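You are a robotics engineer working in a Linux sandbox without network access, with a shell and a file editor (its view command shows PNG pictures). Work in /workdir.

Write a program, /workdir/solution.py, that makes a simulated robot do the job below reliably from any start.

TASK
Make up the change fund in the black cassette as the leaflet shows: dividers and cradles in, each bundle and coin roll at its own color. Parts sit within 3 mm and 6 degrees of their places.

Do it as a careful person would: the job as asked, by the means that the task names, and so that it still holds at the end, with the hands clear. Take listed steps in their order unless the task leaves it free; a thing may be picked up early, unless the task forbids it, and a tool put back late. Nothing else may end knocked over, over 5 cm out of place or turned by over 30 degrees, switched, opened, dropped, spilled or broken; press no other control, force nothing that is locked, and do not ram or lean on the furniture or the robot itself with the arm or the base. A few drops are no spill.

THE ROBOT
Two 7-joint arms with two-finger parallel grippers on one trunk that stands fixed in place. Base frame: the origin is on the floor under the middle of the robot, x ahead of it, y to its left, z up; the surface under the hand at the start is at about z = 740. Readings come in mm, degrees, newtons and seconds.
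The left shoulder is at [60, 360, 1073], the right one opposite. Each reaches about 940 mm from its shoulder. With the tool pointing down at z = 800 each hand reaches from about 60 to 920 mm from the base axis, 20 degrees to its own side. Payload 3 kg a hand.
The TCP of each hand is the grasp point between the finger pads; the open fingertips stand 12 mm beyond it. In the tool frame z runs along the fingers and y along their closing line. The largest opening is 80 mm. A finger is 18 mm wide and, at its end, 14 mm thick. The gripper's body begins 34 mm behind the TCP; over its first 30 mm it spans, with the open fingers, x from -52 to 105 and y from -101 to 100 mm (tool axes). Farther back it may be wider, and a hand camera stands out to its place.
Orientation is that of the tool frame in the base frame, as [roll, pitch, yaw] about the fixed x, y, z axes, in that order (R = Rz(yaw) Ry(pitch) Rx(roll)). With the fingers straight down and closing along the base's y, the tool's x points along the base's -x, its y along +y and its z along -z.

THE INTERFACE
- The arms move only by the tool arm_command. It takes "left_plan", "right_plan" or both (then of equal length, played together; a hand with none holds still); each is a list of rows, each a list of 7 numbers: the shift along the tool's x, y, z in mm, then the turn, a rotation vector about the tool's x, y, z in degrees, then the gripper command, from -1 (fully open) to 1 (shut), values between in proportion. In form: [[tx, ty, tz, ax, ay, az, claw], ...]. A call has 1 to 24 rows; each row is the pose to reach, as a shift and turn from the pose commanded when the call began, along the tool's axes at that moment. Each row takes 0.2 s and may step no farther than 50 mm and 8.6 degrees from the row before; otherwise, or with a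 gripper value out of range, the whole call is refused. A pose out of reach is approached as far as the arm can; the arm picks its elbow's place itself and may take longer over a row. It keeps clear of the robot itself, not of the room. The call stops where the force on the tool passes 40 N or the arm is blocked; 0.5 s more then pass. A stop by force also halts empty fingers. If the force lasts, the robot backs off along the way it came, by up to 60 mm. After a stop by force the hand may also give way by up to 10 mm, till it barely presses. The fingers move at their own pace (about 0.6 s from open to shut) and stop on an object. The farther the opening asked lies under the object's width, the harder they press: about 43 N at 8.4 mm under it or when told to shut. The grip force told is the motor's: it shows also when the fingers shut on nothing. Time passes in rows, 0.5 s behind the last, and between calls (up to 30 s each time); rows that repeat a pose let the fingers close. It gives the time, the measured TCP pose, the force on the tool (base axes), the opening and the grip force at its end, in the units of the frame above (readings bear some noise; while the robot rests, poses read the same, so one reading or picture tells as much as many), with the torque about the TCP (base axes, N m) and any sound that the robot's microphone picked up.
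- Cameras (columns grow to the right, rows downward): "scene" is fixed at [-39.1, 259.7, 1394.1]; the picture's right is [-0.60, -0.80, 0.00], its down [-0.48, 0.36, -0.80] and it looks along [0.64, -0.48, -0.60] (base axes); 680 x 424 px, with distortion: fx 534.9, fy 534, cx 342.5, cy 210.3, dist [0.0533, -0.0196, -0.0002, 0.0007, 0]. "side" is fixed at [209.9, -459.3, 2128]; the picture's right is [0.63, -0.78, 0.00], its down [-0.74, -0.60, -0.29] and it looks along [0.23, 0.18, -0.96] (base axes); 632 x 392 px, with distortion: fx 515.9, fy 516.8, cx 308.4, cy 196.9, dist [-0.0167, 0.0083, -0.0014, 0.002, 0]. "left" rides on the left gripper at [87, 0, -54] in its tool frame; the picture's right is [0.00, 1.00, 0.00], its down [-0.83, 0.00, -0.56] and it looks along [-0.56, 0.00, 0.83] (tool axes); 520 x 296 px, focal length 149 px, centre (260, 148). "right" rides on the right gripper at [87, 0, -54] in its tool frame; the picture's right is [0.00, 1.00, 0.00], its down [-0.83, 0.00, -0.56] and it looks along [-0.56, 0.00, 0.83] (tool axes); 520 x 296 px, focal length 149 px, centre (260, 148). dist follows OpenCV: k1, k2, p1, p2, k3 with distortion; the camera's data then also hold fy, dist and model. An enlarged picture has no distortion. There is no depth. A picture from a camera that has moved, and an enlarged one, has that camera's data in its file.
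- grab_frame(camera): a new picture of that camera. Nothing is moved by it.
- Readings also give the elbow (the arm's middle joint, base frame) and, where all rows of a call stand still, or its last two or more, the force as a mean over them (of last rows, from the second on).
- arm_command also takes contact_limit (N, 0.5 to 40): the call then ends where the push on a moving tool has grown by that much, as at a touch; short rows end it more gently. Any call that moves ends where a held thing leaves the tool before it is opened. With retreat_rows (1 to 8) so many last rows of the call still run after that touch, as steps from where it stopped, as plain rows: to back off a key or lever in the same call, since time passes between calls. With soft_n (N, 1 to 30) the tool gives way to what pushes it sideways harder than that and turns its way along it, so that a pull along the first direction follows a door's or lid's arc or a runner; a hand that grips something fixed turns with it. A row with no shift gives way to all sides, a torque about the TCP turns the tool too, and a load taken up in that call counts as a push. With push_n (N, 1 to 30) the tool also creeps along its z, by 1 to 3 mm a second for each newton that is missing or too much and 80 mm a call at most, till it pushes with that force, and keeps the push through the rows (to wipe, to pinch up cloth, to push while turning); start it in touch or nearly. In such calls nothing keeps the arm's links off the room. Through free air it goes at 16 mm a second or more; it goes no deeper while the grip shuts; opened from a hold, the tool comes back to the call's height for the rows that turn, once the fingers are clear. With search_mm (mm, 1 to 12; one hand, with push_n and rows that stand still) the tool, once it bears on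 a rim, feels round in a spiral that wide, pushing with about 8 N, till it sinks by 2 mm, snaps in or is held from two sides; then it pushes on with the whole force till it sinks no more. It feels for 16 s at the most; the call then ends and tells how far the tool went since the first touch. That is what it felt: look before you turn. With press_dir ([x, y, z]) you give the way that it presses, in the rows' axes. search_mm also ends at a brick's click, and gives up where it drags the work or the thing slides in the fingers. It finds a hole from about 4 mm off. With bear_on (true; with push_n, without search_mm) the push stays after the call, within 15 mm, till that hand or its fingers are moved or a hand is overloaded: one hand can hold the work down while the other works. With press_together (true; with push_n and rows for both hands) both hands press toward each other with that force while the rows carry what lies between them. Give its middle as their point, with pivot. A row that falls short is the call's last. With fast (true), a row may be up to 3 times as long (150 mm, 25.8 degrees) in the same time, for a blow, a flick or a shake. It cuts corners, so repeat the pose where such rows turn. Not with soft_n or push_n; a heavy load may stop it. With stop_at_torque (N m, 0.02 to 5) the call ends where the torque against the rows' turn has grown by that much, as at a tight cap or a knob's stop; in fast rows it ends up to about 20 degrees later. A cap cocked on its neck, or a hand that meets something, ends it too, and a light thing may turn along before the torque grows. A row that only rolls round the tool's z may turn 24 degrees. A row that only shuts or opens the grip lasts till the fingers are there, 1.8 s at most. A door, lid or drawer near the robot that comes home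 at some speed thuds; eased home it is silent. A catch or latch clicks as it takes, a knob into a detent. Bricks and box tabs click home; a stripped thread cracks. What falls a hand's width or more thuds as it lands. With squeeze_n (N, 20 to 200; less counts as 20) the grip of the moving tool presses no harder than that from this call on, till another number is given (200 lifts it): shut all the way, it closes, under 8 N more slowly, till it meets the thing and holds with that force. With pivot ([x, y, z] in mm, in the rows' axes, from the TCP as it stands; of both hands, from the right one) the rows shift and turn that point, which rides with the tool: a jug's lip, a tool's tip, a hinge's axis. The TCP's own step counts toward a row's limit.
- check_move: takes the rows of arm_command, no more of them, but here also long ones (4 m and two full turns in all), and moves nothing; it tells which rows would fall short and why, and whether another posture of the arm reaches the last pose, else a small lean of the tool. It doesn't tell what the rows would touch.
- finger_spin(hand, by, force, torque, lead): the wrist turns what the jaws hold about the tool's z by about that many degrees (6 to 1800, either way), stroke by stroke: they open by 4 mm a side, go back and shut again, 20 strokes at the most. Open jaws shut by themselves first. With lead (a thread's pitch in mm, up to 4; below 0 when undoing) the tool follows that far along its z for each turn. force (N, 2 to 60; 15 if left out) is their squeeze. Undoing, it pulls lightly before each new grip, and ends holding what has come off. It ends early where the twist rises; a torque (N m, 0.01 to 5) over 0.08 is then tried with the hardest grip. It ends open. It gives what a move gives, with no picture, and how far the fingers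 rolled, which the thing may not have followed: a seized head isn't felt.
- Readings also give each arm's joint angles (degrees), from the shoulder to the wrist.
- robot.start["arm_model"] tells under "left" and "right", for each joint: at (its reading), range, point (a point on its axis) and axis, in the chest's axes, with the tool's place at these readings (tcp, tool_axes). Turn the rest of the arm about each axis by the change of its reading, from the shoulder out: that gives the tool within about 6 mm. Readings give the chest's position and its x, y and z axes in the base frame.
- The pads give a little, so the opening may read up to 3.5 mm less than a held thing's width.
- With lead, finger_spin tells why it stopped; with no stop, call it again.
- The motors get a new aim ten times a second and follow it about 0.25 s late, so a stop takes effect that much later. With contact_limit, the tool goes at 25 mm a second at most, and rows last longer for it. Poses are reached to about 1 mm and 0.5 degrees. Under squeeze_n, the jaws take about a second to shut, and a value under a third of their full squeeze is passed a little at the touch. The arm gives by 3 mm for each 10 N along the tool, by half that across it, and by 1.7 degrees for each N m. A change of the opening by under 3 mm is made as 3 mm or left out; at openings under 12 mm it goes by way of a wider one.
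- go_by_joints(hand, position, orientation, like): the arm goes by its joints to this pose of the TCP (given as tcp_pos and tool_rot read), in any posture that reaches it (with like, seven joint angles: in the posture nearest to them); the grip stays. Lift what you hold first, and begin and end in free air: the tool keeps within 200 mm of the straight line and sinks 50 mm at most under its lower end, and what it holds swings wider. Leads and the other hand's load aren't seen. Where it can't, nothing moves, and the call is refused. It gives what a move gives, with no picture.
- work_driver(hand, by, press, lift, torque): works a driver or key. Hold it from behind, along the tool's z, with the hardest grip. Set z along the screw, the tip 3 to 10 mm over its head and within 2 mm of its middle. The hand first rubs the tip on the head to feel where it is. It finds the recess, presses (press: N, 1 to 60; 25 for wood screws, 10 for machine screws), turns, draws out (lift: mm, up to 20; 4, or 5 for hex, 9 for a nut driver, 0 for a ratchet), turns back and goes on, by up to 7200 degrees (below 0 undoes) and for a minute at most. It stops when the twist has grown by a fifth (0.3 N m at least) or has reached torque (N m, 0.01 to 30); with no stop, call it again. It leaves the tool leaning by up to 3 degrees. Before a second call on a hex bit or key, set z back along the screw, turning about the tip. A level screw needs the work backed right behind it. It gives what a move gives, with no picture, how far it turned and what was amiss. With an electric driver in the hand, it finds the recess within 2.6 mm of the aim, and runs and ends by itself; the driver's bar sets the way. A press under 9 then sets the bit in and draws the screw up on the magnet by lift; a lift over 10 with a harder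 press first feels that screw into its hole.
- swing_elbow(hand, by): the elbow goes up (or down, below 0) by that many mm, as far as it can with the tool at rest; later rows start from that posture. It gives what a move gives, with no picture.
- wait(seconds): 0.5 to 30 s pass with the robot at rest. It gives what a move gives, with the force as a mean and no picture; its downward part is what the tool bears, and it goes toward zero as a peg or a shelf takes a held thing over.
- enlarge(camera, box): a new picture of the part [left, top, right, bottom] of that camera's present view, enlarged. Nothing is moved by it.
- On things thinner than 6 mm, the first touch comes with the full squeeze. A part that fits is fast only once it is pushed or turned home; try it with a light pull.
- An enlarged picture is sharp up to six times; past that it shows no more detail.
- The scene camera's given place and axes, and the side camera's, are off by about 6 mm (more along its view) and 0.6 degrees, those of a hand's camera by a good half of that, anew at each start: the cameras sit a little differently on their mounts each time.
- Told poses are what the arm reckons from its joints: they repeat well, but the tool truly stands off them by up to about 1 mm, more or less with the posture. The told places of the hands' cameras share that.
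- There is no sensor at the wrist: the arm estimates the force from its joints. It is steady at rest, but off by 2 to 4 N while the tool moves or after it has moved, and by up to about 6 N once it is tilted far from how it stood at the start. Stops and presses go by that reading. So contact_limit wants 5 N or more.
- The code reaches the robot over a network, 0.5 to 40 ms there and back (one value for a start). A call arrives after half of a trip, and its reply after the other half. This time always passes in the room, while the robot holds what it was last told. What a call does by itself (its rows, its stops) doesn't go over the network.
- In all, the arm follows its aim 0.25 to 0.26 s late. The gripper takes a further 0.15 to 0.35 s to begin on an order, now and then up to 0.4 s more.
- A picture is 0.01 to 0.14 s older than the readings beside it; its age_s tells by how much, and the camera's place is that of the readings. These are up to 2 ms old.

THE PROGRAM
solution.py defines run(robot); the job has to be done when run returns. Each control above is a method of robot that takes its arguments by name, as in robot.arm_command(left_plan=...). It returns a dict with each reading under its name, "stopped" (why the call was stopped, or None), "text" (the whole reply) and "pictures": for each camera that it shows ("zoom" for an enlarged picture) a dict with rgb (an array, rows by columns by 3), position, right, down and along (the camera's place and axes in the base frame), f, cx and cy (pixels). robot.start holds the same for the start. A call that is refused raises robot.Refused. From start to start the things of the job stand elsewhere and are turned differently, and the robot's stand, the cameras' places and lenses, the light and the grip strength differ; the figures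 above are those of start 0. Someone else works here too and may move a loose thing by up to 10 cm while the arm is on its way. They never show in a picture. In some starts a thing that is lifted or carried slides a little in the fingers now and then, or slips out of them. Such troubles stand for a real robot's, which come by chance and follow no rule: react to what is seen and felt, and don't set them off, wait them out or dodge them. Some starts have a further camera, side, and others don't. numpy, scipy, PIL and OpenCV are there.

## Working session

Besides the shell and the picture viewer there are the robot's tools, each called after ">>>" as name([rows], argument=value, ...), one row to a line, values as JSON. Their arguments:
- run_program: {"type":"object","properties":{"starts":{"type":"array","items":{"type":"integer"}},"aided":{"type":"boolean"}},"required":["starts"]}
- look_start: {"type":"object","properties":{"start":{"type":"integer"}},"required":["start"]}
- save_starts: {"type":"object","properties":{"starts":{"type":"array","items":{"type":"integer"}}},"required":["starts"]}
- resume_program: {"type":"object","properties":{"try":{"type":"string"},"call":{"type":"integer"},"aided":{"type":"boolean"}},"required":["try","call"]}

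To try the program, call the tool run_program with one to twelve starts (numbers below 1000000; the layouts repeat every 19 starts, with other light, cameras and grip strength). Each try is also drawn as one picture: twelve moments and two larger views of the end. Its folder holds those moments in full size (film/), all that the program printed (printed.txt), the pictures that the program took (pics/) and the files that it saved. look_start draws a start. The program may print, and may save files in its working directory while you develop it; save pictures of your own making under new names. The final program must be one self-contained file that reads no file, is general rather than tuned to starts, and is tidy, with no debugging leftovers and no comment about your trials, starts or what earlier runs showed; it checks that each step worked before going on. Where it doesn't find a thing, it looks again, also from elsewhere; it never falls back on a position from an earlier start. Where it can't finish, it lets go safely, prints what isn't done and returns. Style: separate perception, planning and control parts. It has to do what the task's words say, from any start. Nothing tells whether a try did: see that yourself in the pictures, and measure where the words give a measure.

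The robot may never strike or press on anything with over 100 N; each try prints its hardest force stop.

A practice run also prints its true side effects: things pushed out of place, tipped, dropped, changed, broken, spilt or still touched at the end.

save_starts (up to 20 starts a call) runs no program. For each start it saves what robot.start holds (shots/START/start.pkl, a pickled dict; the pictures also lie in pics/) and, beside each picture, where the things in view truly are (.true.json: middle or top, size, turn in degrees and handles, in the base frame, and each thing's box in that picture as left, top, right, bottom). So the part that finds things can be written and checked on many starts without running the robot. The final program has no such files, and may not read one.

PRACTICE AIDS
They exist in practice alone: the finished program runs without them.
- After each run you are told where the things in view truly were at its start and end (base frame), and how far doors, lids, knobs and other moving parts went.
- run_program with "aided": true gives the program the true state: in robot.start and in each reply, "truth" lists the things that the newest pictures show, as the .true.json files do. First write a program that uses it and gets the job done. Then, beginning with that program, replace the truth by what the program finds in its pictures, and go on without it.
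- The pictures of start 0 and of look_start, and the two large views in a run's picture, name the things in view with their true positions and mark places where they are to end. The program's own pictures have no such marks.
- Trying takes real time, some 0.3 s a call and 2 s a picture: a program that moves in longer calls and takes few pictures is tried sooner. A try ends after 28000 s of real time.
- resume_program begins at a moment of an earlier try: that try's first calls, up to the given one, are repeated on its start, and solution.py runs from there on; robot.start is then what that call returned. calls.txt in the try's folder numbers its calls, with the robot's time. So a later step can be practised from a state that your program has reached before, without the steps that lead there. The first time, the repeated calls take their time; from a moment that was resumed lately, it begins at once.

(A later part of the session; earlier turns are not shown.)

```bash
cd /workdir && sed -n 1,400p src/3_*.py
```

```text
# ======================================================================================
# Perception
# ======================================================================================

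EDGE_BINS = 8
BLUR_GAMMA = 1.6
NARROW, WIDE = (1.8, 1.2, 0.8, 0.6), (4, 2.5, 1.5, 1.0, 0.6)  # how far a fit looks for edges, round by round
FOUND, SURE = 0.55, 0.8  # qualities of a fit
SEARCH_RADIUS = 170.0


@dataclass
class Camera:
    """What has been learnt about a hand camera: how it truly sits, and how it renders the table."""
    table_color: np.ndarray = None
    mount_error: np.ndarray = field(default_factory=pose)


class View:
    """A picture of a hand camera, with the state of that hand."""

    def __init__(self, picture, camera, tool, opening):
        self.rgb = np.asarray(picture["rgb"], np.float32)
        self.camera, self.tool, self.opening = camera, tool, opening
        self.told = pose_from_axes(picture["position"],
                                   np.column_stack([picture["right"], picture["down"], picture["along"]]))
        self.focal = picture["f"]
        self.centre = np.array([picture["cx"], picture["cy"]]) - 0.5
        self.extent = np.array(self.rgb.shape[1::-1])
        self.index = log.pictures  #dbg

    @property
    def frame(self):
        return self.told @ self.camera.mount_error

    @property
    def eye(self):
        return self.frame[:3, 3]

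    def pixels(self, in_camera):
        return self.centre + self.focal * in_camera[..., :2] / np.maximum(in_camera[..., 2:], 1.0)

    def placed(self, points):
        return transform(inverse(self.frame), points)

    def rays(self, pixels):
        return np.column_stack([(pixels - self.centre) / self.focal, np.ones(len(pixels))]) @ self.frame[:3, :3].T

    def on_plane(self, pixels, z):
        rays = self.rays(pixels)
        return self.eye + rays * ((z - self.eye[2]) / np.minimum(rays[:, 2:], -1e-3))

    def lookup(self, in_camera):
        """Row and column of each point, and whether the picture shows it unless another thing hides it."""
        whole, depth = np.rint(self.pixels(in_camera)).astype(np.int32), in_camera[..., 2]
        columns = np.clip(whole[..., 0], 0, self.extent[0] - 1)
        rows = np.clip(whole[..., 1], 0, self.extent[1] - 1)
        return rows, columns, (depth > 15) & (depth < self.open_depths[rows, columns])

    @cached_property
    def open_depths(self):
        """For each pixel, how far the view is free of the hand itself."""
        depths = np.zeros(self.rgb.shape[:2], np.float32)
        depths[3:-3, 3:-3] = np.inf
        for corners in [*finger_boxes(self.opening), HAND_BODY[0]]:
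            placed = self.placed(transform(self.tool, box_corners(corners + [[-1.5, -1.5, -1.5], [1.5, 1.5, 2.0]])))
            outline = cv2.convexHull(np.clip(self.pixels(placed), -2e4, 2e4).astype(np.int32))
            covered = cv2.fillConvexPoly(np.zeros(depths.shape, np.uint8), outline, 1) > 0
            depths[covered] = np.minimum(depths[covered], placed[:, 2].min())
        return depths

    @cached_property
    def open_area(self):
        return np.isinf(self.open_depths)

    @cached_property
    def labels(self):
        """Masks of the materials, judged against the color of the table."""
        relative = (cv2.GaussianBlur(self.rgb, (0, 0), 0.8) + 1) / self.camera.table_color
        hue, saturation, value = cv2.split(cv2.cvtColor(relative.astype(np.float32), cv2.COLOR_RGB2HSV))
        smooth = np.log(cv2.GaussianBlur(relative, (0, 0), 1.0))
        warm, cool = smooth[..., 0] - smooth[..., 1], smooth[..., 2] - smooth[..., 1]
        vivid = (saturation > 0.42) & (value > 0.25)
        nearest = np.abs(wrapped(hue[..., None] - np.array(list(HUES.values()), np.float32)))
        tinted = (saturation > 0.3) & (value > 0.2)
        labels = {color: tinted & (nearest.argmin(2) == i) & (nearest[..., i] < 22) for i, color in enumerate(COLORS)}
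        labels["vivid"] = vivid
        labels["dark"] = ~vivid & (value < 0.62)
        labels["grey"] = ~vivid & (cool > 0.06) & (cool < 0.25) & (warm < 0) & (warm > -0.15) & (value > 0.42)
        labels["paper"] = ~vivid & (warm < -0.02) & (cool < 0.06) & (value > 0.4)
        labels["white"] = ~vivid & (value > 1.1)
        labels["table"] = (np.abs(warm) < 0.03) & (np.abs(cool) < 0.05) & (value > 0.6) & (value < 1.3)
        return labels

    @cached_property
    def table_area(self):
        """The part of the picture that the table top and the things on it take up."""
        bare = (self.labels["table"] & self.open_area).astype(np.uint8)
        bare = cv2.morphologyEx(bare, cv2.MORPH_OPEN, np.ones((7, 7), np.uint8))
        count, patches, stats, _ = cv2.connectedComponentsWithStats(bare)
        area = np.zeros_like(bare)
        if count < 2:
            return area == 0
        sizes = stats[1:, cv2.CC_STAT_AREA]
        large = np.isin(patches, 1 + np.flatnonzero(sizes >= 0.2 * sizes.max())).astype(np.uint8)
        cv2.fillConvexPoly(area, cv2.convexHull(cv2.findNonZero(large)), 1)
        return cv2.erode(area, np.ones((5, 5), np.uint8)).astype(bool)

    @cached_property
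    def light(self):
        """The picture on a scale of brightness on which blur does not shift an edge."""
        return (self.rgb + 1) ** BLUR_GAMMA

    @cached_property
    def edge_threshold(self):
        """The least step, in grey levels per pixel, that stands out from the grain."""
        smooth = cv2.GaussianBlur(self.rgb, (0, 0), 1.0)
        return max(0.9, 2.6 * float(np.median(np.linalg.norm(smooth[:, 2:] - smooth[:, :-2], axis=2))) / 2)

    @cached_property
    def edge_distances(self):
        """For each direction of an edge, the distance in pixels to the nearest such edge."""
        smooth = cv2.GaussianBlur(self.rgb, (0, 0), 0.9)
        dx, dy = (cv2.Sobel(smooth, cv2.CV_32F, *order) for order in ((1, 0), (0, 1)))
        strongest = (dx * dx + dy * dy).argmax(2)[..., None]
        dx, dy = (np.take_along_axis(slope, strongest, 2)[..., 0] for slope in (dx, dy))
        level = 80 * self.edge_threshold
        edges = cv2.Canny((10 * dx).astype(np.int16), (10 * dy).astype(np.int16), level, 1.8 * level, L2gradient=True)
        angle = np.arctan2(dx, -dy) / np.pi * EDGE_BINS
        maps = []
        for k in range(EDGE_BINS):
            alike = np.abs((angle - k + EDGE_BINS / 2) % EDGE_BINS - EDGE_BINS / 2) < 1.0
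            maps.append(cv2.distanceTransform((~((edges > 0) & alike)).astype(np.uint8), cv2.DIST_L2, 3))
        return np.array(maps)


def measure_table_color(view):
    """The commonest color where the picture shows the plane of the table before the robot."""
    points = grid(np.arange(380, 780, 8), np.arange(-560, 380, 8), [TABLE_Z])
    rows, columns, seen = view.lookup(view.placed(points))
    colors = view.rgb[rows[seen], columns[seen]] + 1
    typical = np.median(colors, 0)
    return np.median(colors[np.abs(np.log(colors / typical)).max(1) < 0.25], 0)


def hidden_by(things, points, eye):
    hidden = np.zeros(len(points), bool)
    for thing in things:
        back = inverse(thing.frame)
        hidden |= blocked(transform(back, points), transform(back, eye), thing.shape.boxes, -0.3)
    return hidden


def free_depths(view, things, shunned):
    """For each pixel, how far the view is free of these things; zero where it shows one with the shunned look."""
    columns, rows = np.meshgrid(*(np.arange(0, length, 3) + 1 for length in view.extent))
    rays = view.rays(np.column_stack([columns.ravel(), rows.ravel()]))
    depths, alike = np.full(len(rays), np.inf), np.zeros(len(rays), bool)
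    for thing in things:
        back = inverse(thing.frame)
        eye, local = transform(back, view.eye), rays @ back[:3, :3].T
        met = np.flatnonzero(entry_shares(eye, local, thing.shape.bounds, 0) < depths)
        own = entry_shares(eye, local[met], thing.shape.boxes, -0.3)
        alike[met[own < depths[met]]] = thing.shape.look == shunned
        depths[met] = np.minimum(depths[met], own)
    return np.where(alike, 0, depths).reshape(rows.shape).repeat(3, 0).repeat(3, 1)


# ---- Matching a model's edges with a picture's ---------------------------------------

@dataclass
class Matches:
    """Edge points of a shape that the view shows, and the picture's edges that were found near some of them."""
    view: View
    visible: np.ndarray   # indices into the shape's edges
    found: np.ndarray
    points: np.ndarray
    normals: np.ndarray   # in the picture
    outward: np.ndarray   # on the outline 1 or -1, as the normal points; elsewhere 0
    targets: np.ndarray


def steps_across(view, pixels, normals, reach):
    """Which of the pixels have a step in color within reach along their normal, and how far along."""
    offsets = np.arange(-np.ceil(reach.max()) - 3, np.ceil(reach.max()) + 3.5, 0.5)
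    strips = pixels[:, None, None] + offsets[:, None, None] * normals[:, None, None]
    strips = strips + np.arange(-2, 3)[:, None] * (normals[:, ::-1] * [1, -1])[:, None, None]
    colors = cv2.remap(view.light, strips.astype(np.float32).reshape(len(pixels), -1, 2), None, cv2.INTER_CUBIC,
                       borderMode=cv2.BORDER_REPLICATE).reshape(len(pixels), len(offsets), 5, 3).mean(2)
    taps = np.arange(-4, 5, dtype=np.float32)
    taps = taps * np.exp(-taps ** 2 / 4)
    slope = np.linalg.norm(cv2.filter2D(colors, -1, 2 * taps[None] / (taps @ np.arange(-4, 5))), axis=2)
    left, middle, right, offsets = slope[:, :-2], slope[:, 1:-1], slope[:, 2:], offsets[1:-1]
    step = middle / BLUR_GAMMA / np.maximum(colors[:, 1:-1].mean(2), 1) ** (1 - 1 / BLUR_GAMMA)
    peaks = (middle >= left) & (middle > right) & (step > view.edge_threshold) & (np.abs(offsets) <= reach)
    appeal = peaks * np.sqrt(step) * np.exp(-(offsets / reach) ** 2)
    found = np.flatnonzero(appeal.max(1) > 0)
    best = appeal.argmax(1)[found]
    left, middle, right = left[found, best], middle[found, best], right[found, best]
    return found, offsets[best] + 0.25 * (left - right) / (left - 2 * middle + right)


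def match_edges(view, shape, frame, reach, things):
    """Looks across each visible edge, as far as reach (mm), for the step in color that it makes."""
    edges, local = shape.edges, inverse(view.frame) @ frame
    eye = inverse(local)[:3, 3]
    placed = transform(local, edges.points)
    pixels = view.pixels(placed)
    resolved = shape.is_bold | (view.focal > 0.7 * placed[:, 2])
    visible = np.flatnonzero(edges.facing(eye) & view.lookup(placed)[2] & resolved)
    if shape.kind != "roll":
        visible = visible[~blocked(edges.points[visible], eye, shape.boxes, -0.6)]
    visible = visible[~hidden_by(things, transform(frame, edges.points[visible]), view.eye)]
    pixels, placed = pixels[visible], placed[visible]

    def in_picture(directions):
        return unit(view.pixels(placed + 0.1 * directions @ local[:3, :3].T) - pixels)

    normals = in_picture(edges.directions[visible])[:, ::-1] * [-1, 1]
    outward = np.sign((in_picture(edges.normals[visible].sum(1)) * normals).sum(1)) * edges.outlining(eye)[visible]
    found, across = np.zeros(0, int), np.zeros(0)
    if len(visible):
        found, across = steps_across(view, pixels, normals, np.clip(reach * view.focal / placed[:, 2:], 1.3, 20))
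    return Matches(view, visible, visible[found], edges.points[visible[found]], normals[found], outward[found],
                   pixels[found] + across[:, None] * normals[found])


def edge_residuals(matches, frame):
    """The misses in pixels, their slopes by the thing's and by the camera's pose, and the pixels to a mm."""
    view = matches.view
    arms = matches.points @ frame[:3, :3].T
    placed = transform(inverse(view.frame), arms + frame[:3, 3])
    misses = ((view.pixels(placed) - matches.targets) * matches.normals).sum(1)
    scale = view.focal / placed[:, 2]
    sideways = (matches.normals * placed[:, :2]).sum(1) / placed[:, 2]
    by_point = scale[:, None] * np.column_stack([matches.normals, -sideways])
    by_base = by_point @ view.frame[:3, :3].T
    by_thing = np.hstack([by_base, np.radians(np.cross(arms, by_base))])
    by_camera = -np.hstack([by_point, np.radians(np.cross(placed, by_point))])
    return misses, by_thing, by_camera, scale


def robust_weights(misses, scale, reach):
    return 1 / (1 + (misses / np.maximum(0.35 * reach * scale, 0.35)) ** 2)


def separation(shape, frames, other):
    """How far the shape's ends and sides lie apart in two poses, whichever way round it is turned."""
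    frames = np.asarray(frames)
    axes = [0] if shape.kind == "roll" else [0, 1, 2]
    spans, others = (f[..., :3, axes] * shape.size[axes] / 2 for f in (frames, other))
    turned = np.minimum(np.linalg.norm(spans - others, axis=-2), np.linalg.norm(spans + others, axis=-2))
    return np.linalg.norm(frames[..., :3, 3] - other[:3, 3], axis=-1) + turned.max(-1)


@dataclass
class Prior:
    """How far a pose may stray from its guess: spreads in mm and degrees along the given axes."""
    spread: tuple
    axes: np.ndarray = field(default_factory=lambda: np.eye(3))


ON_SUPPORT = Prior((15, 15, 1.5, 0.7, 0.7, 10))
IN_SLOT = Prior((1, 1, 0.5, 0.3, 0.3, 0.3))
RESTING = Prior((15, 15, 2, 2, 2, 10))
ANYHOW = Prior((15, 15, 15, 15, 15, 15))


@dataclass
class Fit:
    frame: np.ndarray
    support: float    # the share of its edges that the pictures bear out
    evidence: float   # their number, against that of the others
    color: float

    @property
    def quality(self):
        return self.support * min(1.0, self.color + 0.2)


def better(*fits):
    return max((fit for fit in fits if fit), key=lambda fit: fit.quality, default=None)


def favored(expected, rival):
    """The expected fit, unless its rival is clearly better."""
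    return rival if rival and rival.quality > max(expected.quality + 0.1, FOUND + 0.1) else expected


def is_found(fit):
    return fit is not None and fit.quality >= FOUND


class Matcher:
    """Rates and refines poses of one shape by some views, with other things standing about."""

    def __init__(self, views, shape, things=(), apart=False):
        """With apart, the shape is not looked for in front of things that look like it."""
        self.views, self.shape, self.things = views, shape, things
        self.depths = [free_depths(view, things, shape.look if apart else None) for view in views]

    # ---- Many poses at once ----

    def sights(self, frames, points):
        """For each view: the poses and the points in its axes, its eye in the shape's, the pixels, and which show."""
        for view, depths in zip(self.views, self.depths):
            local = (inverse(view.frame) @ frames).astype(np.float32)
            placed = points.astype(np.float32) @ local[:, :3, :3].transpose(0, 2, 1) + local[:, None, :3, 3]
            eyes = -np.einsum("kji,kj->ki", local[:, :3, :3], local[:, :3, 3])
            rows, columns, seen = view.lookup(placed)
            yield view, local, placed, eyes, (rows, columns), seen & (placed[..., 2] < depths[rows, columns] + 4)

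    def color_agreement(self, frames):
        """For each pose, the share of the shape's surface that shows its own material."""
        shape, agreed, shown, facing_most = self.shape, 0, 0, 1e-6
        for view, _, _, eyes, (rows, columns), seen in self.sights(frames, shape.spots):
            facing = np.maximum((unit(eyes[:, None] - shape.spots) * shape.spot_normals).sum(2) - 0.15, 0)
            agrees = [view.labels[label][rows[:, i], columns[:, i]] for i, label in enumerate(shape.spot_labels)]
            agreed += (np.stack(agrees, 1) * facing * seen).sum(1)
            shown += (facing * seen).sum(1)
            facing_most += facing.sum(1)
        return agreed / np.maximum(shown, 0.35 * facing_most)

    def edge_agreement(self, frames, reach):
        """For each pose, how near the shape's bold edges come to edges of the pictures; reach is in mm."""
        edges, near, shown, facing_most = self.shape.bold, 0, 0, 1e-6
        for view, local, placed, eyes, (rows, columns), seen in self.sights(frames, edges.points):
            along = edges.directions.astype(np.float32) @ local[:, :3, :3].transpose(0, 2, 1)
            slope = along[..., :2] * placed[..., 2:] - placed[..., :2] * along[..., 2:]
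            bins = np.rint(np.arctan2(slope[..., 1], slope[..., 0]) / np.pi * EDGE_BINS).astype(np.int32) % EDGE_BINS
            facing = edges.facing(eyes)
            radius = np.maximum(reach * view.focal / np.maximum(placed[..., 2], 1.0), 2.0)
            near += (np.maximum(1 - view.edge_distances[bins, rows, columns] / radius, 0) * facing * seen).sum(1)
            shown += (facing * seen).sum(1)
            facing_most += facing.sum(1)
        return near / np.maximum(shown, 0.45 * facing_most)

    def most_promising(self, frames, reach, count):
        """The poses that suit the pictures best, no two of them alike."""
        def in_batches(rate, *arguments):
            return np.concatenate([rate(frames[i:i + 3000], *arguments) for i in range(0, len(frames), 3000)])

        colors = in_batches(self.color_agreement) if len(frames) else np.zeros(1)
        keep = np.flatnonzero(colors >= max(0.6 * colors.max(), 0.2))
        keep = keep[np.argsort(-colors[keep], kind="stable")[:60000]]
        if not len(keep):
            return []
        frames, chosen = frames[keep], []
        scores = in_batches(self.edge_agreement, reach) * (0.5 + colors[keep])
        while len(chosen) < count and scores.max() > 0:
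            chosen.append(frames[scores.argmax()])
            scores[separation(self.shape, frames, chosen[-1]) < 1.2 * reach] = 0
        return chosen

    # ---- One pose ----

    def rate(self, found, frame, halo):
        """How well the pictures bear the pose out; the shape's short edges count as much as its long ones."""
        lengthwise = np.abs(self.shape.edges.directions[:, 0]) > 0.9
        hits, tried = np.zeros(2), np.zeros(2)
        for matches in found:
            misses, _, _, scale = edge_residuals(matches, frame)
            close = np.abs(misses + halo * matches.outward) < np.maximum(0.4 * scale, 0.7)
            hits += np.bincount(lengthwise[matches.found[close]], minlength=2)
            tried += np.bincount(lengthwise[matches.visible], minlength=2)
        support = np.average(hits / np.maximum(tried, (12, 25)), weights=(1, lengthwise.any()))
        return Fit(frame, support, hits.sum() - 0.8 * (tried - hits).sum(), self.color_agreement(frame[None])[0])

    def fit(self, guess, prior, reaches):
        """Moves the guess till the shape's edges lie on those of the pictures."""
        axes = np.eye(7)
        axes[:6, :6] = np.kron(np.eye(2), prior.axes)
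        stiffness = axes @ np.diag(1 / np.square((*prior.spread, 0.35))) @ axes.T
        frame, halo = guess, 0.0  # the halo is how many pixels wider than it is the outline shows
        for reach in reaches:
            found = [match_edges(view, self.shape, frame, reach, self.things) for view in self.views]
            for _ in range(2):
                normal, pull = stiffness.copy(), stiffness @ np.append(departure(frame, guess), halo)
                for matches in found:
                    misses, slopes, _, scale = edge_residuals(matches, frame)
                    misses, slopes = misses + halo * matches.outward, np.column_stack([slopes, matches.outward])
                    weights = robust_weights(misses, scale, reach) / max(1.0, reach) ** 2
                    normal += slopes.T @ (slopes * weights[:, None])
                    pull += slopes.T @ (misses * weights)
                step = -np.linalg.solve(normal, pull)
                frame, halo = nudged(frame, step), np.clip(halo + step[6], -0.4, 0.4)
        return self.rate(found, frame, halo)

    def fits(self, guesses, prior):
        return [self.fit(guess, prior, reaches) for guess in guesses for reaches in (NARROW, WIDE)]

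    def refit(self, guess, prior):
        """The best fit near the guess; a long part also gets tries farther along itself."""
        fit = better(*self.fits([guess], prior))
        if fit.quality < 0.92:
            rival = better(*(self.fit(fit.frame @ pose(X * x), prior, NARROW) for x in (-9, -6, -3, 3, 6, 9)))
            fit = rival if rival.quality > fit.quality + 0.03 else fit
        return fit
```

```bash
cd /workdir && sed -n 400,760p src/3_*.py
```

```text
    def best_fit(self, frames, prior, reach, count):
        """The best of the fits that begin at the most promising of these poses and run into nothing; or None."""
        fit = better(*filter(self.has_room, self.fits(self.most_promising(frames, reach, count), prior)))
        return fit and better(fit, *filter(self.has_room, [self.refit(fit.frame, prior)]))

    def has_room(self, fit):
        solids = [thing for thing in self.things if thing.shape.kind != "rack"]
        core = transform(fit.frame, self.shape.core)
        return core[:, 2].min() > TABLE_Z - 12 and (distance_inside(core, solids) > 0).mean() < 0.08

    # ---- A pose of any kind ----

    def hull(self, middle, radius):
        """The places around the middle that all views allow for the shape's material, and some show it at."""
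        reach = np.arange(-radius, radius, 5.0)
        cells = grid(middle[0] + reach, middle[1] + reach, np.arange(TABLE_Z + 5, TABLE_Z + 115, 5))
        shown, denied = 0, 0
        for view, _, _, _, pixels, seen in self.sights(np.eye(4)[None], cells):
            material = cv2.dilate(view.labels[self.shape.look].astype(np.uint8), np.ones((3, 3)))[pixels] > 0
            shown, denied = shown + (seen & material)[0], denied + (seen & ~material)[0]
        return cells[(shown >= min(2, len(self.views))) & (denied == 0)]

    def explore(self, middle, radius):
        """The best fit of the shape lying anyhow around the middle, bred from random poses; or None."""
        cells, chance = self.hull(middle, radius), np.random.default_rng(0)
        if not len(cells):
            return None
        frames = tumbled(cells[chance.integers(len(cells), size=60000)], chance)
        for reach in (14, 11, 8, 6, 4.5):
            leaders = self.most_promising(over_table(self.shape, frames), reach, 30)
            if not leaders:
                return None
            frames = np.concatenate([leaders, jolted(self.shape, np.repeat(leaders, 400, 0), 0.6 * reach, chance)])
        fit = self.best_fit(over_table(self.shape, frames), ANYHOW, 3.5, 8)
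        return fit and self.right_way_up(fit)

    def right_way_up(self, fit):
        """Top and bottom have nearly the same outline; of the two, this gives the one that explains more edges."""
        rivals = [fit.frame @ pose(Z * z, X * 180) for z in (-2, 0, 2) if self.shape.kind in ("divider", "cradle")]
        fits = [fit, *filter(self.has_room, self.fits(rivals, ANYHOW))]
        log("  way up", [round(fit.evidence) for fit in fits])  #dbg
        return max(fits, key=lambda fit: fit.evidence)


def tumbled(places, chance):
    """Random poses at these places, most of them flat on one side as things come to rest."""
    count = len(places)
    roll = 90 * chance.integers(4, size=count) + chance.uniform(-45, 45, count) * (chance.random(count) < 0.5)
    pitch = chance.normal(0, 1, count) * chance.choice((0, 8, 35), count, p=(0.5, 0.35, 0.15))
    frames = np.tile(np.eye(4), (count, 1, 1))
    angles = np.column_stack([roll, pitch, chance.uniform(0, 360, count)])
    frames[:, :3, :3] = Rotation.from_euler("xyz", angles, degrees=True).as_matrix()
    frames[:, :3, 3] = places + chance.normal(0, 2, (count, 3))
    return frames


def jolted(shape, frames, size, chance):
    """The poses, each changed at random by about this many mm in some of the ways that it can move."""
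    count = len(frames)
    spreads = np.append(np.ones(3), np.degrees(2 / shape.size[[2, 0, 0]])) * (1.5, 1, 1, 1, 1, 1) * size
    steps = chance.normal(0, spreads, (count, 6)) * (chance.random((count, 6)) < 0.5)
    steps[:, 3] += 90 * chance.choice(4, count, p=(0.85, 0.05, 0.05, 0.05))
    changes = np.tile(np.eye(4), (count, 1, 1))
    changes[:, :3, :3], changes[:, :3, 3] = Rotation.from_rotvec(steps[:, 3:], degrees=True).as_matrix(), steps[:, :3]
    return frames @ changes


def over_table(shape, frames):
    """Those of the poses in which the shape does not sink into the table."""
    spans = np.abs(frames[:, 2, :3]) * shape.size / 2
    drop = spans[:, 0] + (np.hypot(spans[:, 1], spans[:, 2]) if shape.kind == "roll" else spans[:, 1] + spans[:, 2])
    return frames[frames[:, 2, 3] - drop > TABLE_Z - 4]


def righted(shape, frame):
    """The same pose, told with the top upward as far as the shape is the same all round."""
    if shape.kind == "roll":
        up = frame[2, :3]
        return frame @ pose(turn=X * np.degrees(np.arctan2(-up[1], up[2])))
    return frame @ pose(turn=X * 180) if shape.kind == "bundle" and frame[2, 2] < -0.2 else frame


def level(frame):
    """The pose set flat on the table."""
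    return at_height(pose(frame[:3, 3], Z * heading(frame[:3, 0])), TABLE_Z)


def calibrate(views, shape, seen_at):
    """Finds how the camera sits on its hand from where each view shows one thing; gives the thing's pose."""
    camera, frame = views[0].camera, level(seen_at[0])
    guess, found = frame, [match_edges(view, shape, own, 1.0, ()) for view, own in zip(views, seen_at)]
    spread = np.concatenate([(30, 30, 1, 0.2, 0.2, 10), (5, 5, 6, 0.45, 0.45, 0.45), np.full(3 * len(views), 0.2)])
    slips = np.zeros((len(views), 3))  # where the arm stands off its readings, view by view
    for reach in (20, 4, 1.5, 1.0, 0.7, 0.5):
        if reach < 2:
            found = [match_edges(view, shape, shifted(frame, slip), reach, ()) for view, slip in zip(views, slips)]
        for _ in range(3):
            state = np.concatenate([departure(frame, guess), offset(np.eye(4), camera.mount_error), slips.ravel()])
            normal, pull = np.diag(1 / spread ** 2), state / spread ** 2
            for i, matches in enumerate(found):
                misses, by_thing, by_camera, scale = edge_residuals(matches, shifted(frame, slips[i]))
                slopes = np.hstack([by_thing, by_camera, np.kron(np.eye(len(views))[i], by_thing[:, :3])])
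                weights = 3 * robust_weights(misses, scale, reach)
                normal += slopes.T @ (slopes * weights[:, None])
                pull += slopes.T @ (misses * weights)
            step = -np.linalg.solve(normal, pull)
            frame = nudged(frame, step[:6])
            camera.mount_error = camera.mount_error @ pose(step[6:9], step[9:12])
            slips += step[12:].reshape(-1, 3)
    return frame


# ---- Finding things ------------------------------------------------------------------

def spread_over(view, label, z, spacing, inside):
    """Places on a grid in the plane at z where the picture shows this material."""
    mask = view.labels[label] & view.open_area
    rows, columns = np.nonzero(mask & view.table_area if label == "grey" else mask)
    points = view.on_plane(np.column_stack([columns, rows]), z)[:, :2]
    return np.unique(np.rint(points[inside(points)] / spacing), axis=0) * spacing


def on_table(points):
    return (points[:, 0] > 230) & (points[:, 0] < 1050) & (np.abs(points[:, 1]) < 950)


def within(middle, radius):
    return lambda points: np.linalg.norm(points - middle[:2], axis=1) < radius


def laid_out(places, z, headings, rest=np.eye(4)):
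    """Every pose with its origin at one of the places, turned to one of the headings."""
    turns = np.array([pose(turn=Z * angle) @ rest for angle in headings])
    frames = np.repeat(turns[None], len(places), 0)
    frames[:, :, :2, 3] = np.asarray(places).reshape(-1, 1, 2)
    frames[:, :, 2, 3] = z
    return frames.reshape(-1, 4, 4)


def read_colors(views, frame, places):
    """The color that the pictures show at each of these places of the cassette, or None."""
    colors = []
    for place in places:
        points = transform(frame, place + grid((-4, 0, 4), (-5, 0, 5), (0,)))
        votes = np.zeros(len(COLORS))
        for view in views:
            rows, columns, seen = view.lookup(view.placed(points))
            votes += [(view.labels[color][rows, columns] & seen).sum() for color in COLORS]
        colors.append(COLORS[votes.argmax()] if votes.max() >= len(points) / 2 else None)
    return colors


def squared(grip):
    """The hand's pose in a part as shut fingers make it: the pads flat on two faces, the part midway between them."""
    axis = np.abs(grip[:3, 1]).argmax()
    normal = np.eye(3)[axis] * np.sign(grip[axis, 1])
    result = aligning(grip[:3, 1], normal) @ grip
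    result[:3, 3] = grip[:3, 3] * (1 - np.abs(normal))
    return result


class Scene:
    """What is known of the things on the table, kept up to date from the pictures."""

    def __init__(self):
        self.cassette, self.leaflet = Thing(cassette_shape()), Thing(leaflet_shape())
        self.rack = Thing(rack_shape(RACK_SLOTS))
        self.parts = []
        self.misses = []  # poses of a hand in which it did not get hold of a part

    def things(self, without=None):
        everything = (self.cassette, self.leaflet, self.rack, *self.parts)
        return [thing for thing in everything if thing.frame is not None and thing is not without]

    def loose_parts(self):
        return [part for part in self.parts if part.frame is not None and not part.seated]

    def matcher(self, views, thing, apart=False):
        return Matcher(views, thing.shape, self.things(without=thing), apart)

    def place_of(self, part, turn=0):
        return self.cassette.frame @ part.place @ pose(turn=Z * turn)

    def misplacement(self, part, frame):
        """How far the part lies from its place in this pose, in mm and in degrees."""
        place = self.place_of(part)
        axes = [0] if part.shape.kind == "roll" else [0, 1, 2]
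        cosines = (frame[:3, axes] * place[:3, axes]).sum(0)
        cosines[:2] = np.abs(cosines[:2])
        return np.linalg.norm((frame - place)[:3, 3]), np.degrees(np.arccos(np.clip(cosines.min(), -1, 1)))

    def is_in_place(self, part, frame):
        distance, angle = self.misplacement(part, frame)
        return distance < 2.7 and angle < 5

    # ---- The fixed things ----

    def locate_cassette(self, view, inside):
        """The cassette's pose as this view shows it, or None."""
        matcher, prior = Matcher([view], self.cassette.shape), Prior((15, 15, 6, 0.7, 0.7, 10))
        places = spread_over(view, "dark", TABLE_Z + CASSETTE_TRAY, 8, inside)
        fit = matcher.best_fit(laid_out(places, TABLE_Z, np.arange(0, 360, 5)), prior, 10, 4)
        if fit is not None:  # a camera that sits nearer or farther than it is told shows it larger or smaller
            sight = unit(fit.frame[:3, 3] - view.eye)
            guesses = (shifted(level(fit.frame), sight * depth) for depth in range(-12, 13, 4))
            fit = better(fit, *(matcher.fit(guess, prior, (7, *WIDE)) for guess in guesses))
        log("  locate cassette", show(fit))  #dbg
        return fit.frame if is_found(fit) else None

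    def track_cassette(self, views):
        """Finds the cassette anew at its last pose; tells whether it is there."""
        record("cassette", views, self)  #dbg
        fits = self.matcher(views, self.cassette).fits([level(self.cassette.frame)], Prior((10, 10, 1.5, 0.2, 0.2, 5)))
        fit = max(fits, key=lambda fit: fit.support)
        log("  cassette", show(fit, self.cassette.frame))  #dbg
        if fit.support >= FOUND:
            self.move_cassette(fit.frame)
        return fit.support >= FOUND

    def move_cassette(self, frame):
        for part in self.parts:
            if part.seated:
                part.frame = frame @ inverse(self.cassette.frame) @ part.frame
        self.cassette.frame = frame

    def find_leaflet(self, views):
        places = self.cassette.position[:2] + grid(np.arange(120, 340, 8), np.arange(-300, 300, 10))
        frames = laid_out(places, TABLE_Z, np.arange(-30, 31, 3), pose(turn=Y * LEAFLET_TILT))
        fit = Matcher(views, self.leaflet.shape).best_fit(frames, Prior((20, 20, 2, 1, 2, 10)), 12, 4)
        log("leaflet", show(fit))  #dbg
        if is_found(fit):
            self.leaflet.frame = fit.frame

    def read_plan(self, views):
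        """Lists the parts in the leaflet's order, each with the place that the cassette's colors give it."""
        frame = self.cassette.frame
        pockets = read_colors(views, frame, [np.array([x, y, POCKET_FLOOR]) for x, y in POCKETS])
        bays = read_colors(views, frame, [np.array([-91.5, y, CASSETTE_WALL]) for y in BAY_YS])
        if set(pockets) != set(ROLL_SIZES) or None in bays or len(set(bays)) < len(bays):
            return False
        seats = [(divider_shape(), (0, y), BILL_FLOOR) for y in SLOT_YS]
        seats += [(cradle_shape(color), xy, POCKET_FLOOR) for color, xy in zip(pockets, POCKETS)]
        seats += [(roll_shape(color), xy, POCKET_FLOOR + CRADLE_FLOOR) for color, xy in zip(pockets, POCKETS)]
        seats += [(bundle_shape(color), (0, y), BILL_FLOOR) for color, y in zip(bays, BAY_YS)]
        self.parts = [Thing(shape, place=pose((*xy, floor + shape.size[2] / 2))) for shape, xy, floor in seats]
        return True

    def infer_rack(self):
        """Puts the rack under the row of dividers and bundles, as long as the parts not yet seen may make it."""
        row = [part for part in self.loose_parts() if part.shape.kind in ("divider", "bundle")]
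        if row:
            yaw = np.median([wrapped(2 * heading(part.frame[:3, 0])) / 2 for part in row])
            frame = at_height(pose(np.median([part.position for part in row], 0), Z * yaw), TABLE_Z)
            across = transform(inverse(frame), [part.position for part in row])[:, 1]
            spanned = min(round(np.ptp(across) / RACK_PITCH) + 1, RACK_SLOTS)
            self.rack = Thing(rack_shape(2 * RACK_SLOTS - spanned), frame @ pose(Y * (across.min() + across.max()) / 2))

    def free_slots(self, part):
        """The poses that a divider or a bundle would have in the rack's slots that no other part fills."""
        if self.rack.frame is None or part.shape.kind not in ("divider", "bundle"):
            return []
        last = (self.rack.shape.size[1] - RACK_PITCH) / 2 - 1
        slots = [self.rack.frame @ pose((0, y, HOLDER_FLOOR + part.shape.size[2] / 2))
                 for y in np.arange(-last, last + 1, RACK_PITCH)]
        others = [other for other in self.loose_parts() if other is not part]
        return [slot for slot in slots if all(np.linalg.norm(other.position - slot[:3, 3]) > 25 for other in others)]

    # ---- The parts ----

    def search(self, part, view):
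        """The best fit of a part that stands the right way up anywhere on the table; or None."""
        record("search", [view], self, part)  #dbg
        shape, matcher = part.shape, self.matcher([view], part, apart=True)
        fits = [matcher.fit(slot, IN_SLOT, NARROW) for slot in self.free_slots(part)]
        top = TABLE_Z + (0 if shape.kind == "cradle" else HOLDER_FLOOR) + shape.size[2]
        places = spread_over(view, shape.look, top - (8 if shape.kind == "cradle" else 1), 3, on_table)
        free = ~hidden_by(matcher.things, np.column_stack([places, np.full(len(places), top - 4)]), view.eye)
        frames = laid_out(places[free], top - shape.size[2] / 2, np.arange(-90, 90, 400 / shape.size[0]))
        fits.append(matcher.best_fit(frames, ON_SUPPORT, 5, 6))
        log("survey", part, show(better(*fits)), true(part, better(*fits)))  #dbg
        return better(*fits)

    def track(self, part, views, prior=RESTING):
        """Finds the part anew at its last pose; tells whether it is there."""
        record("track", views, self, part)  #dbg
        matcher = self.matcher(views, part)
        fit = matcher.refit(part.frame, prior)
        if fit.quality < SURE:
            steps = grid(*2 * [np.arange(-15, 16, 2.5)], *3 * [[0]], np.arange(-8, 9, 2))
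            fit = favored(fit, matcher.best_fit(np.array([nudged(part.frame, step) for step in steps]), prior, 3, 4))
        log("  track", part, show(fit, part.frame), true(part, fit))  #dbg
        if is_found(fit) and matcher.has_room(fit):
            part.frame = righted(part.shape, fit.frame)
            return True
        return False

    def review(self, views, middle, wanted):
        """Looks for the wanted part around the middle, and for any other there that is no longer as it was."""
        record("review", views, self, wanted, middle)  #dbg
        near = [part for part in self.loose_parts()
                if np.linalg.norm((part.position - middle)[:2]) < 60 + part.shape.size[0] / 2]
        doubtful = {part: part.frame for part in near if not self.track(part, views, ANYHOW)}
        for part in doubtful:
            part.frame = None
        for part in dict.fromkeys([wanted, *doubtful]):
            if part.frame is None:
                matcher = self.matcher(views, part)
                fit = self.matcher(views, part, apart=True).explore(middle, SEARCH_RADIUS)
                if fit is None or fit.quality < SURE:
                    fit = better(fit, matcher.explore(middle, SEARCH_RADIUS))
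                log("  explored", part, show(fit), true(part, fit))  #dbg
                if part in doubtful:
                    fit = better(fit, matcher.refit(doubtful[part], ANYHOW))
                if is_found(fit):
                    part.frame = righted(part.shape, fit.frame)
                elif part is not wanted:
                    part.frame = doubtful[part]

    def examine(self, part, views):
        """Checks a new find by close views, which also tell its top from its bottom."""
        record("examine", views, self, part)  #dbg
        if self.track(part, views, ANYHOW):
            matcher = self.matcher(views, part)
            part.frame = matcher.right_way_up(matcher.fit(part.frame, ANYHOW, NARROW)).frame
            log("  examined", part, euler(part.frame), true(part, part.frame))  #dbg
        else:
            part.frame = None

    def track_in_hand(self, part, view, grip):
        """The hand's pose in the held part, which may have slid between the pads since it was grip; or None."""
        record("hand", [view], self, part, grip)  #dbg
        matcher, prior = Matcher([view], part.shape), Prior((6, 0.7, 4, 0.2, 6, 0.4), view.tool[:3, :3])
        back = inverse(squared(grip))
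        fit = matcher.refit(view.tool @ back, prior)
        if fit.quality < SURE:
            slides = grid(np.arange(-24, 25, 3), np.arange(-8, 19, 2), np.arange(-30, 31, 2.5))
            frames = np.array([view.tool @ pose((x, 0, z), Y * pitch) @ back for x, z, pitch in slides])
            fit = favored(fit, matcher.best_fit(frames, prior, 3, 6))
        log("  in hand", round(fit.quality, 2), offset(np.eye(4), inverse(view.tool) @ fit.frame @ squared(grip)).round(1), true(part, fit))  #dbg
        if not is_found(fit):
            return None
        part.frame = fit.frame
        return inverse(fit.frame) @ view.tool
```

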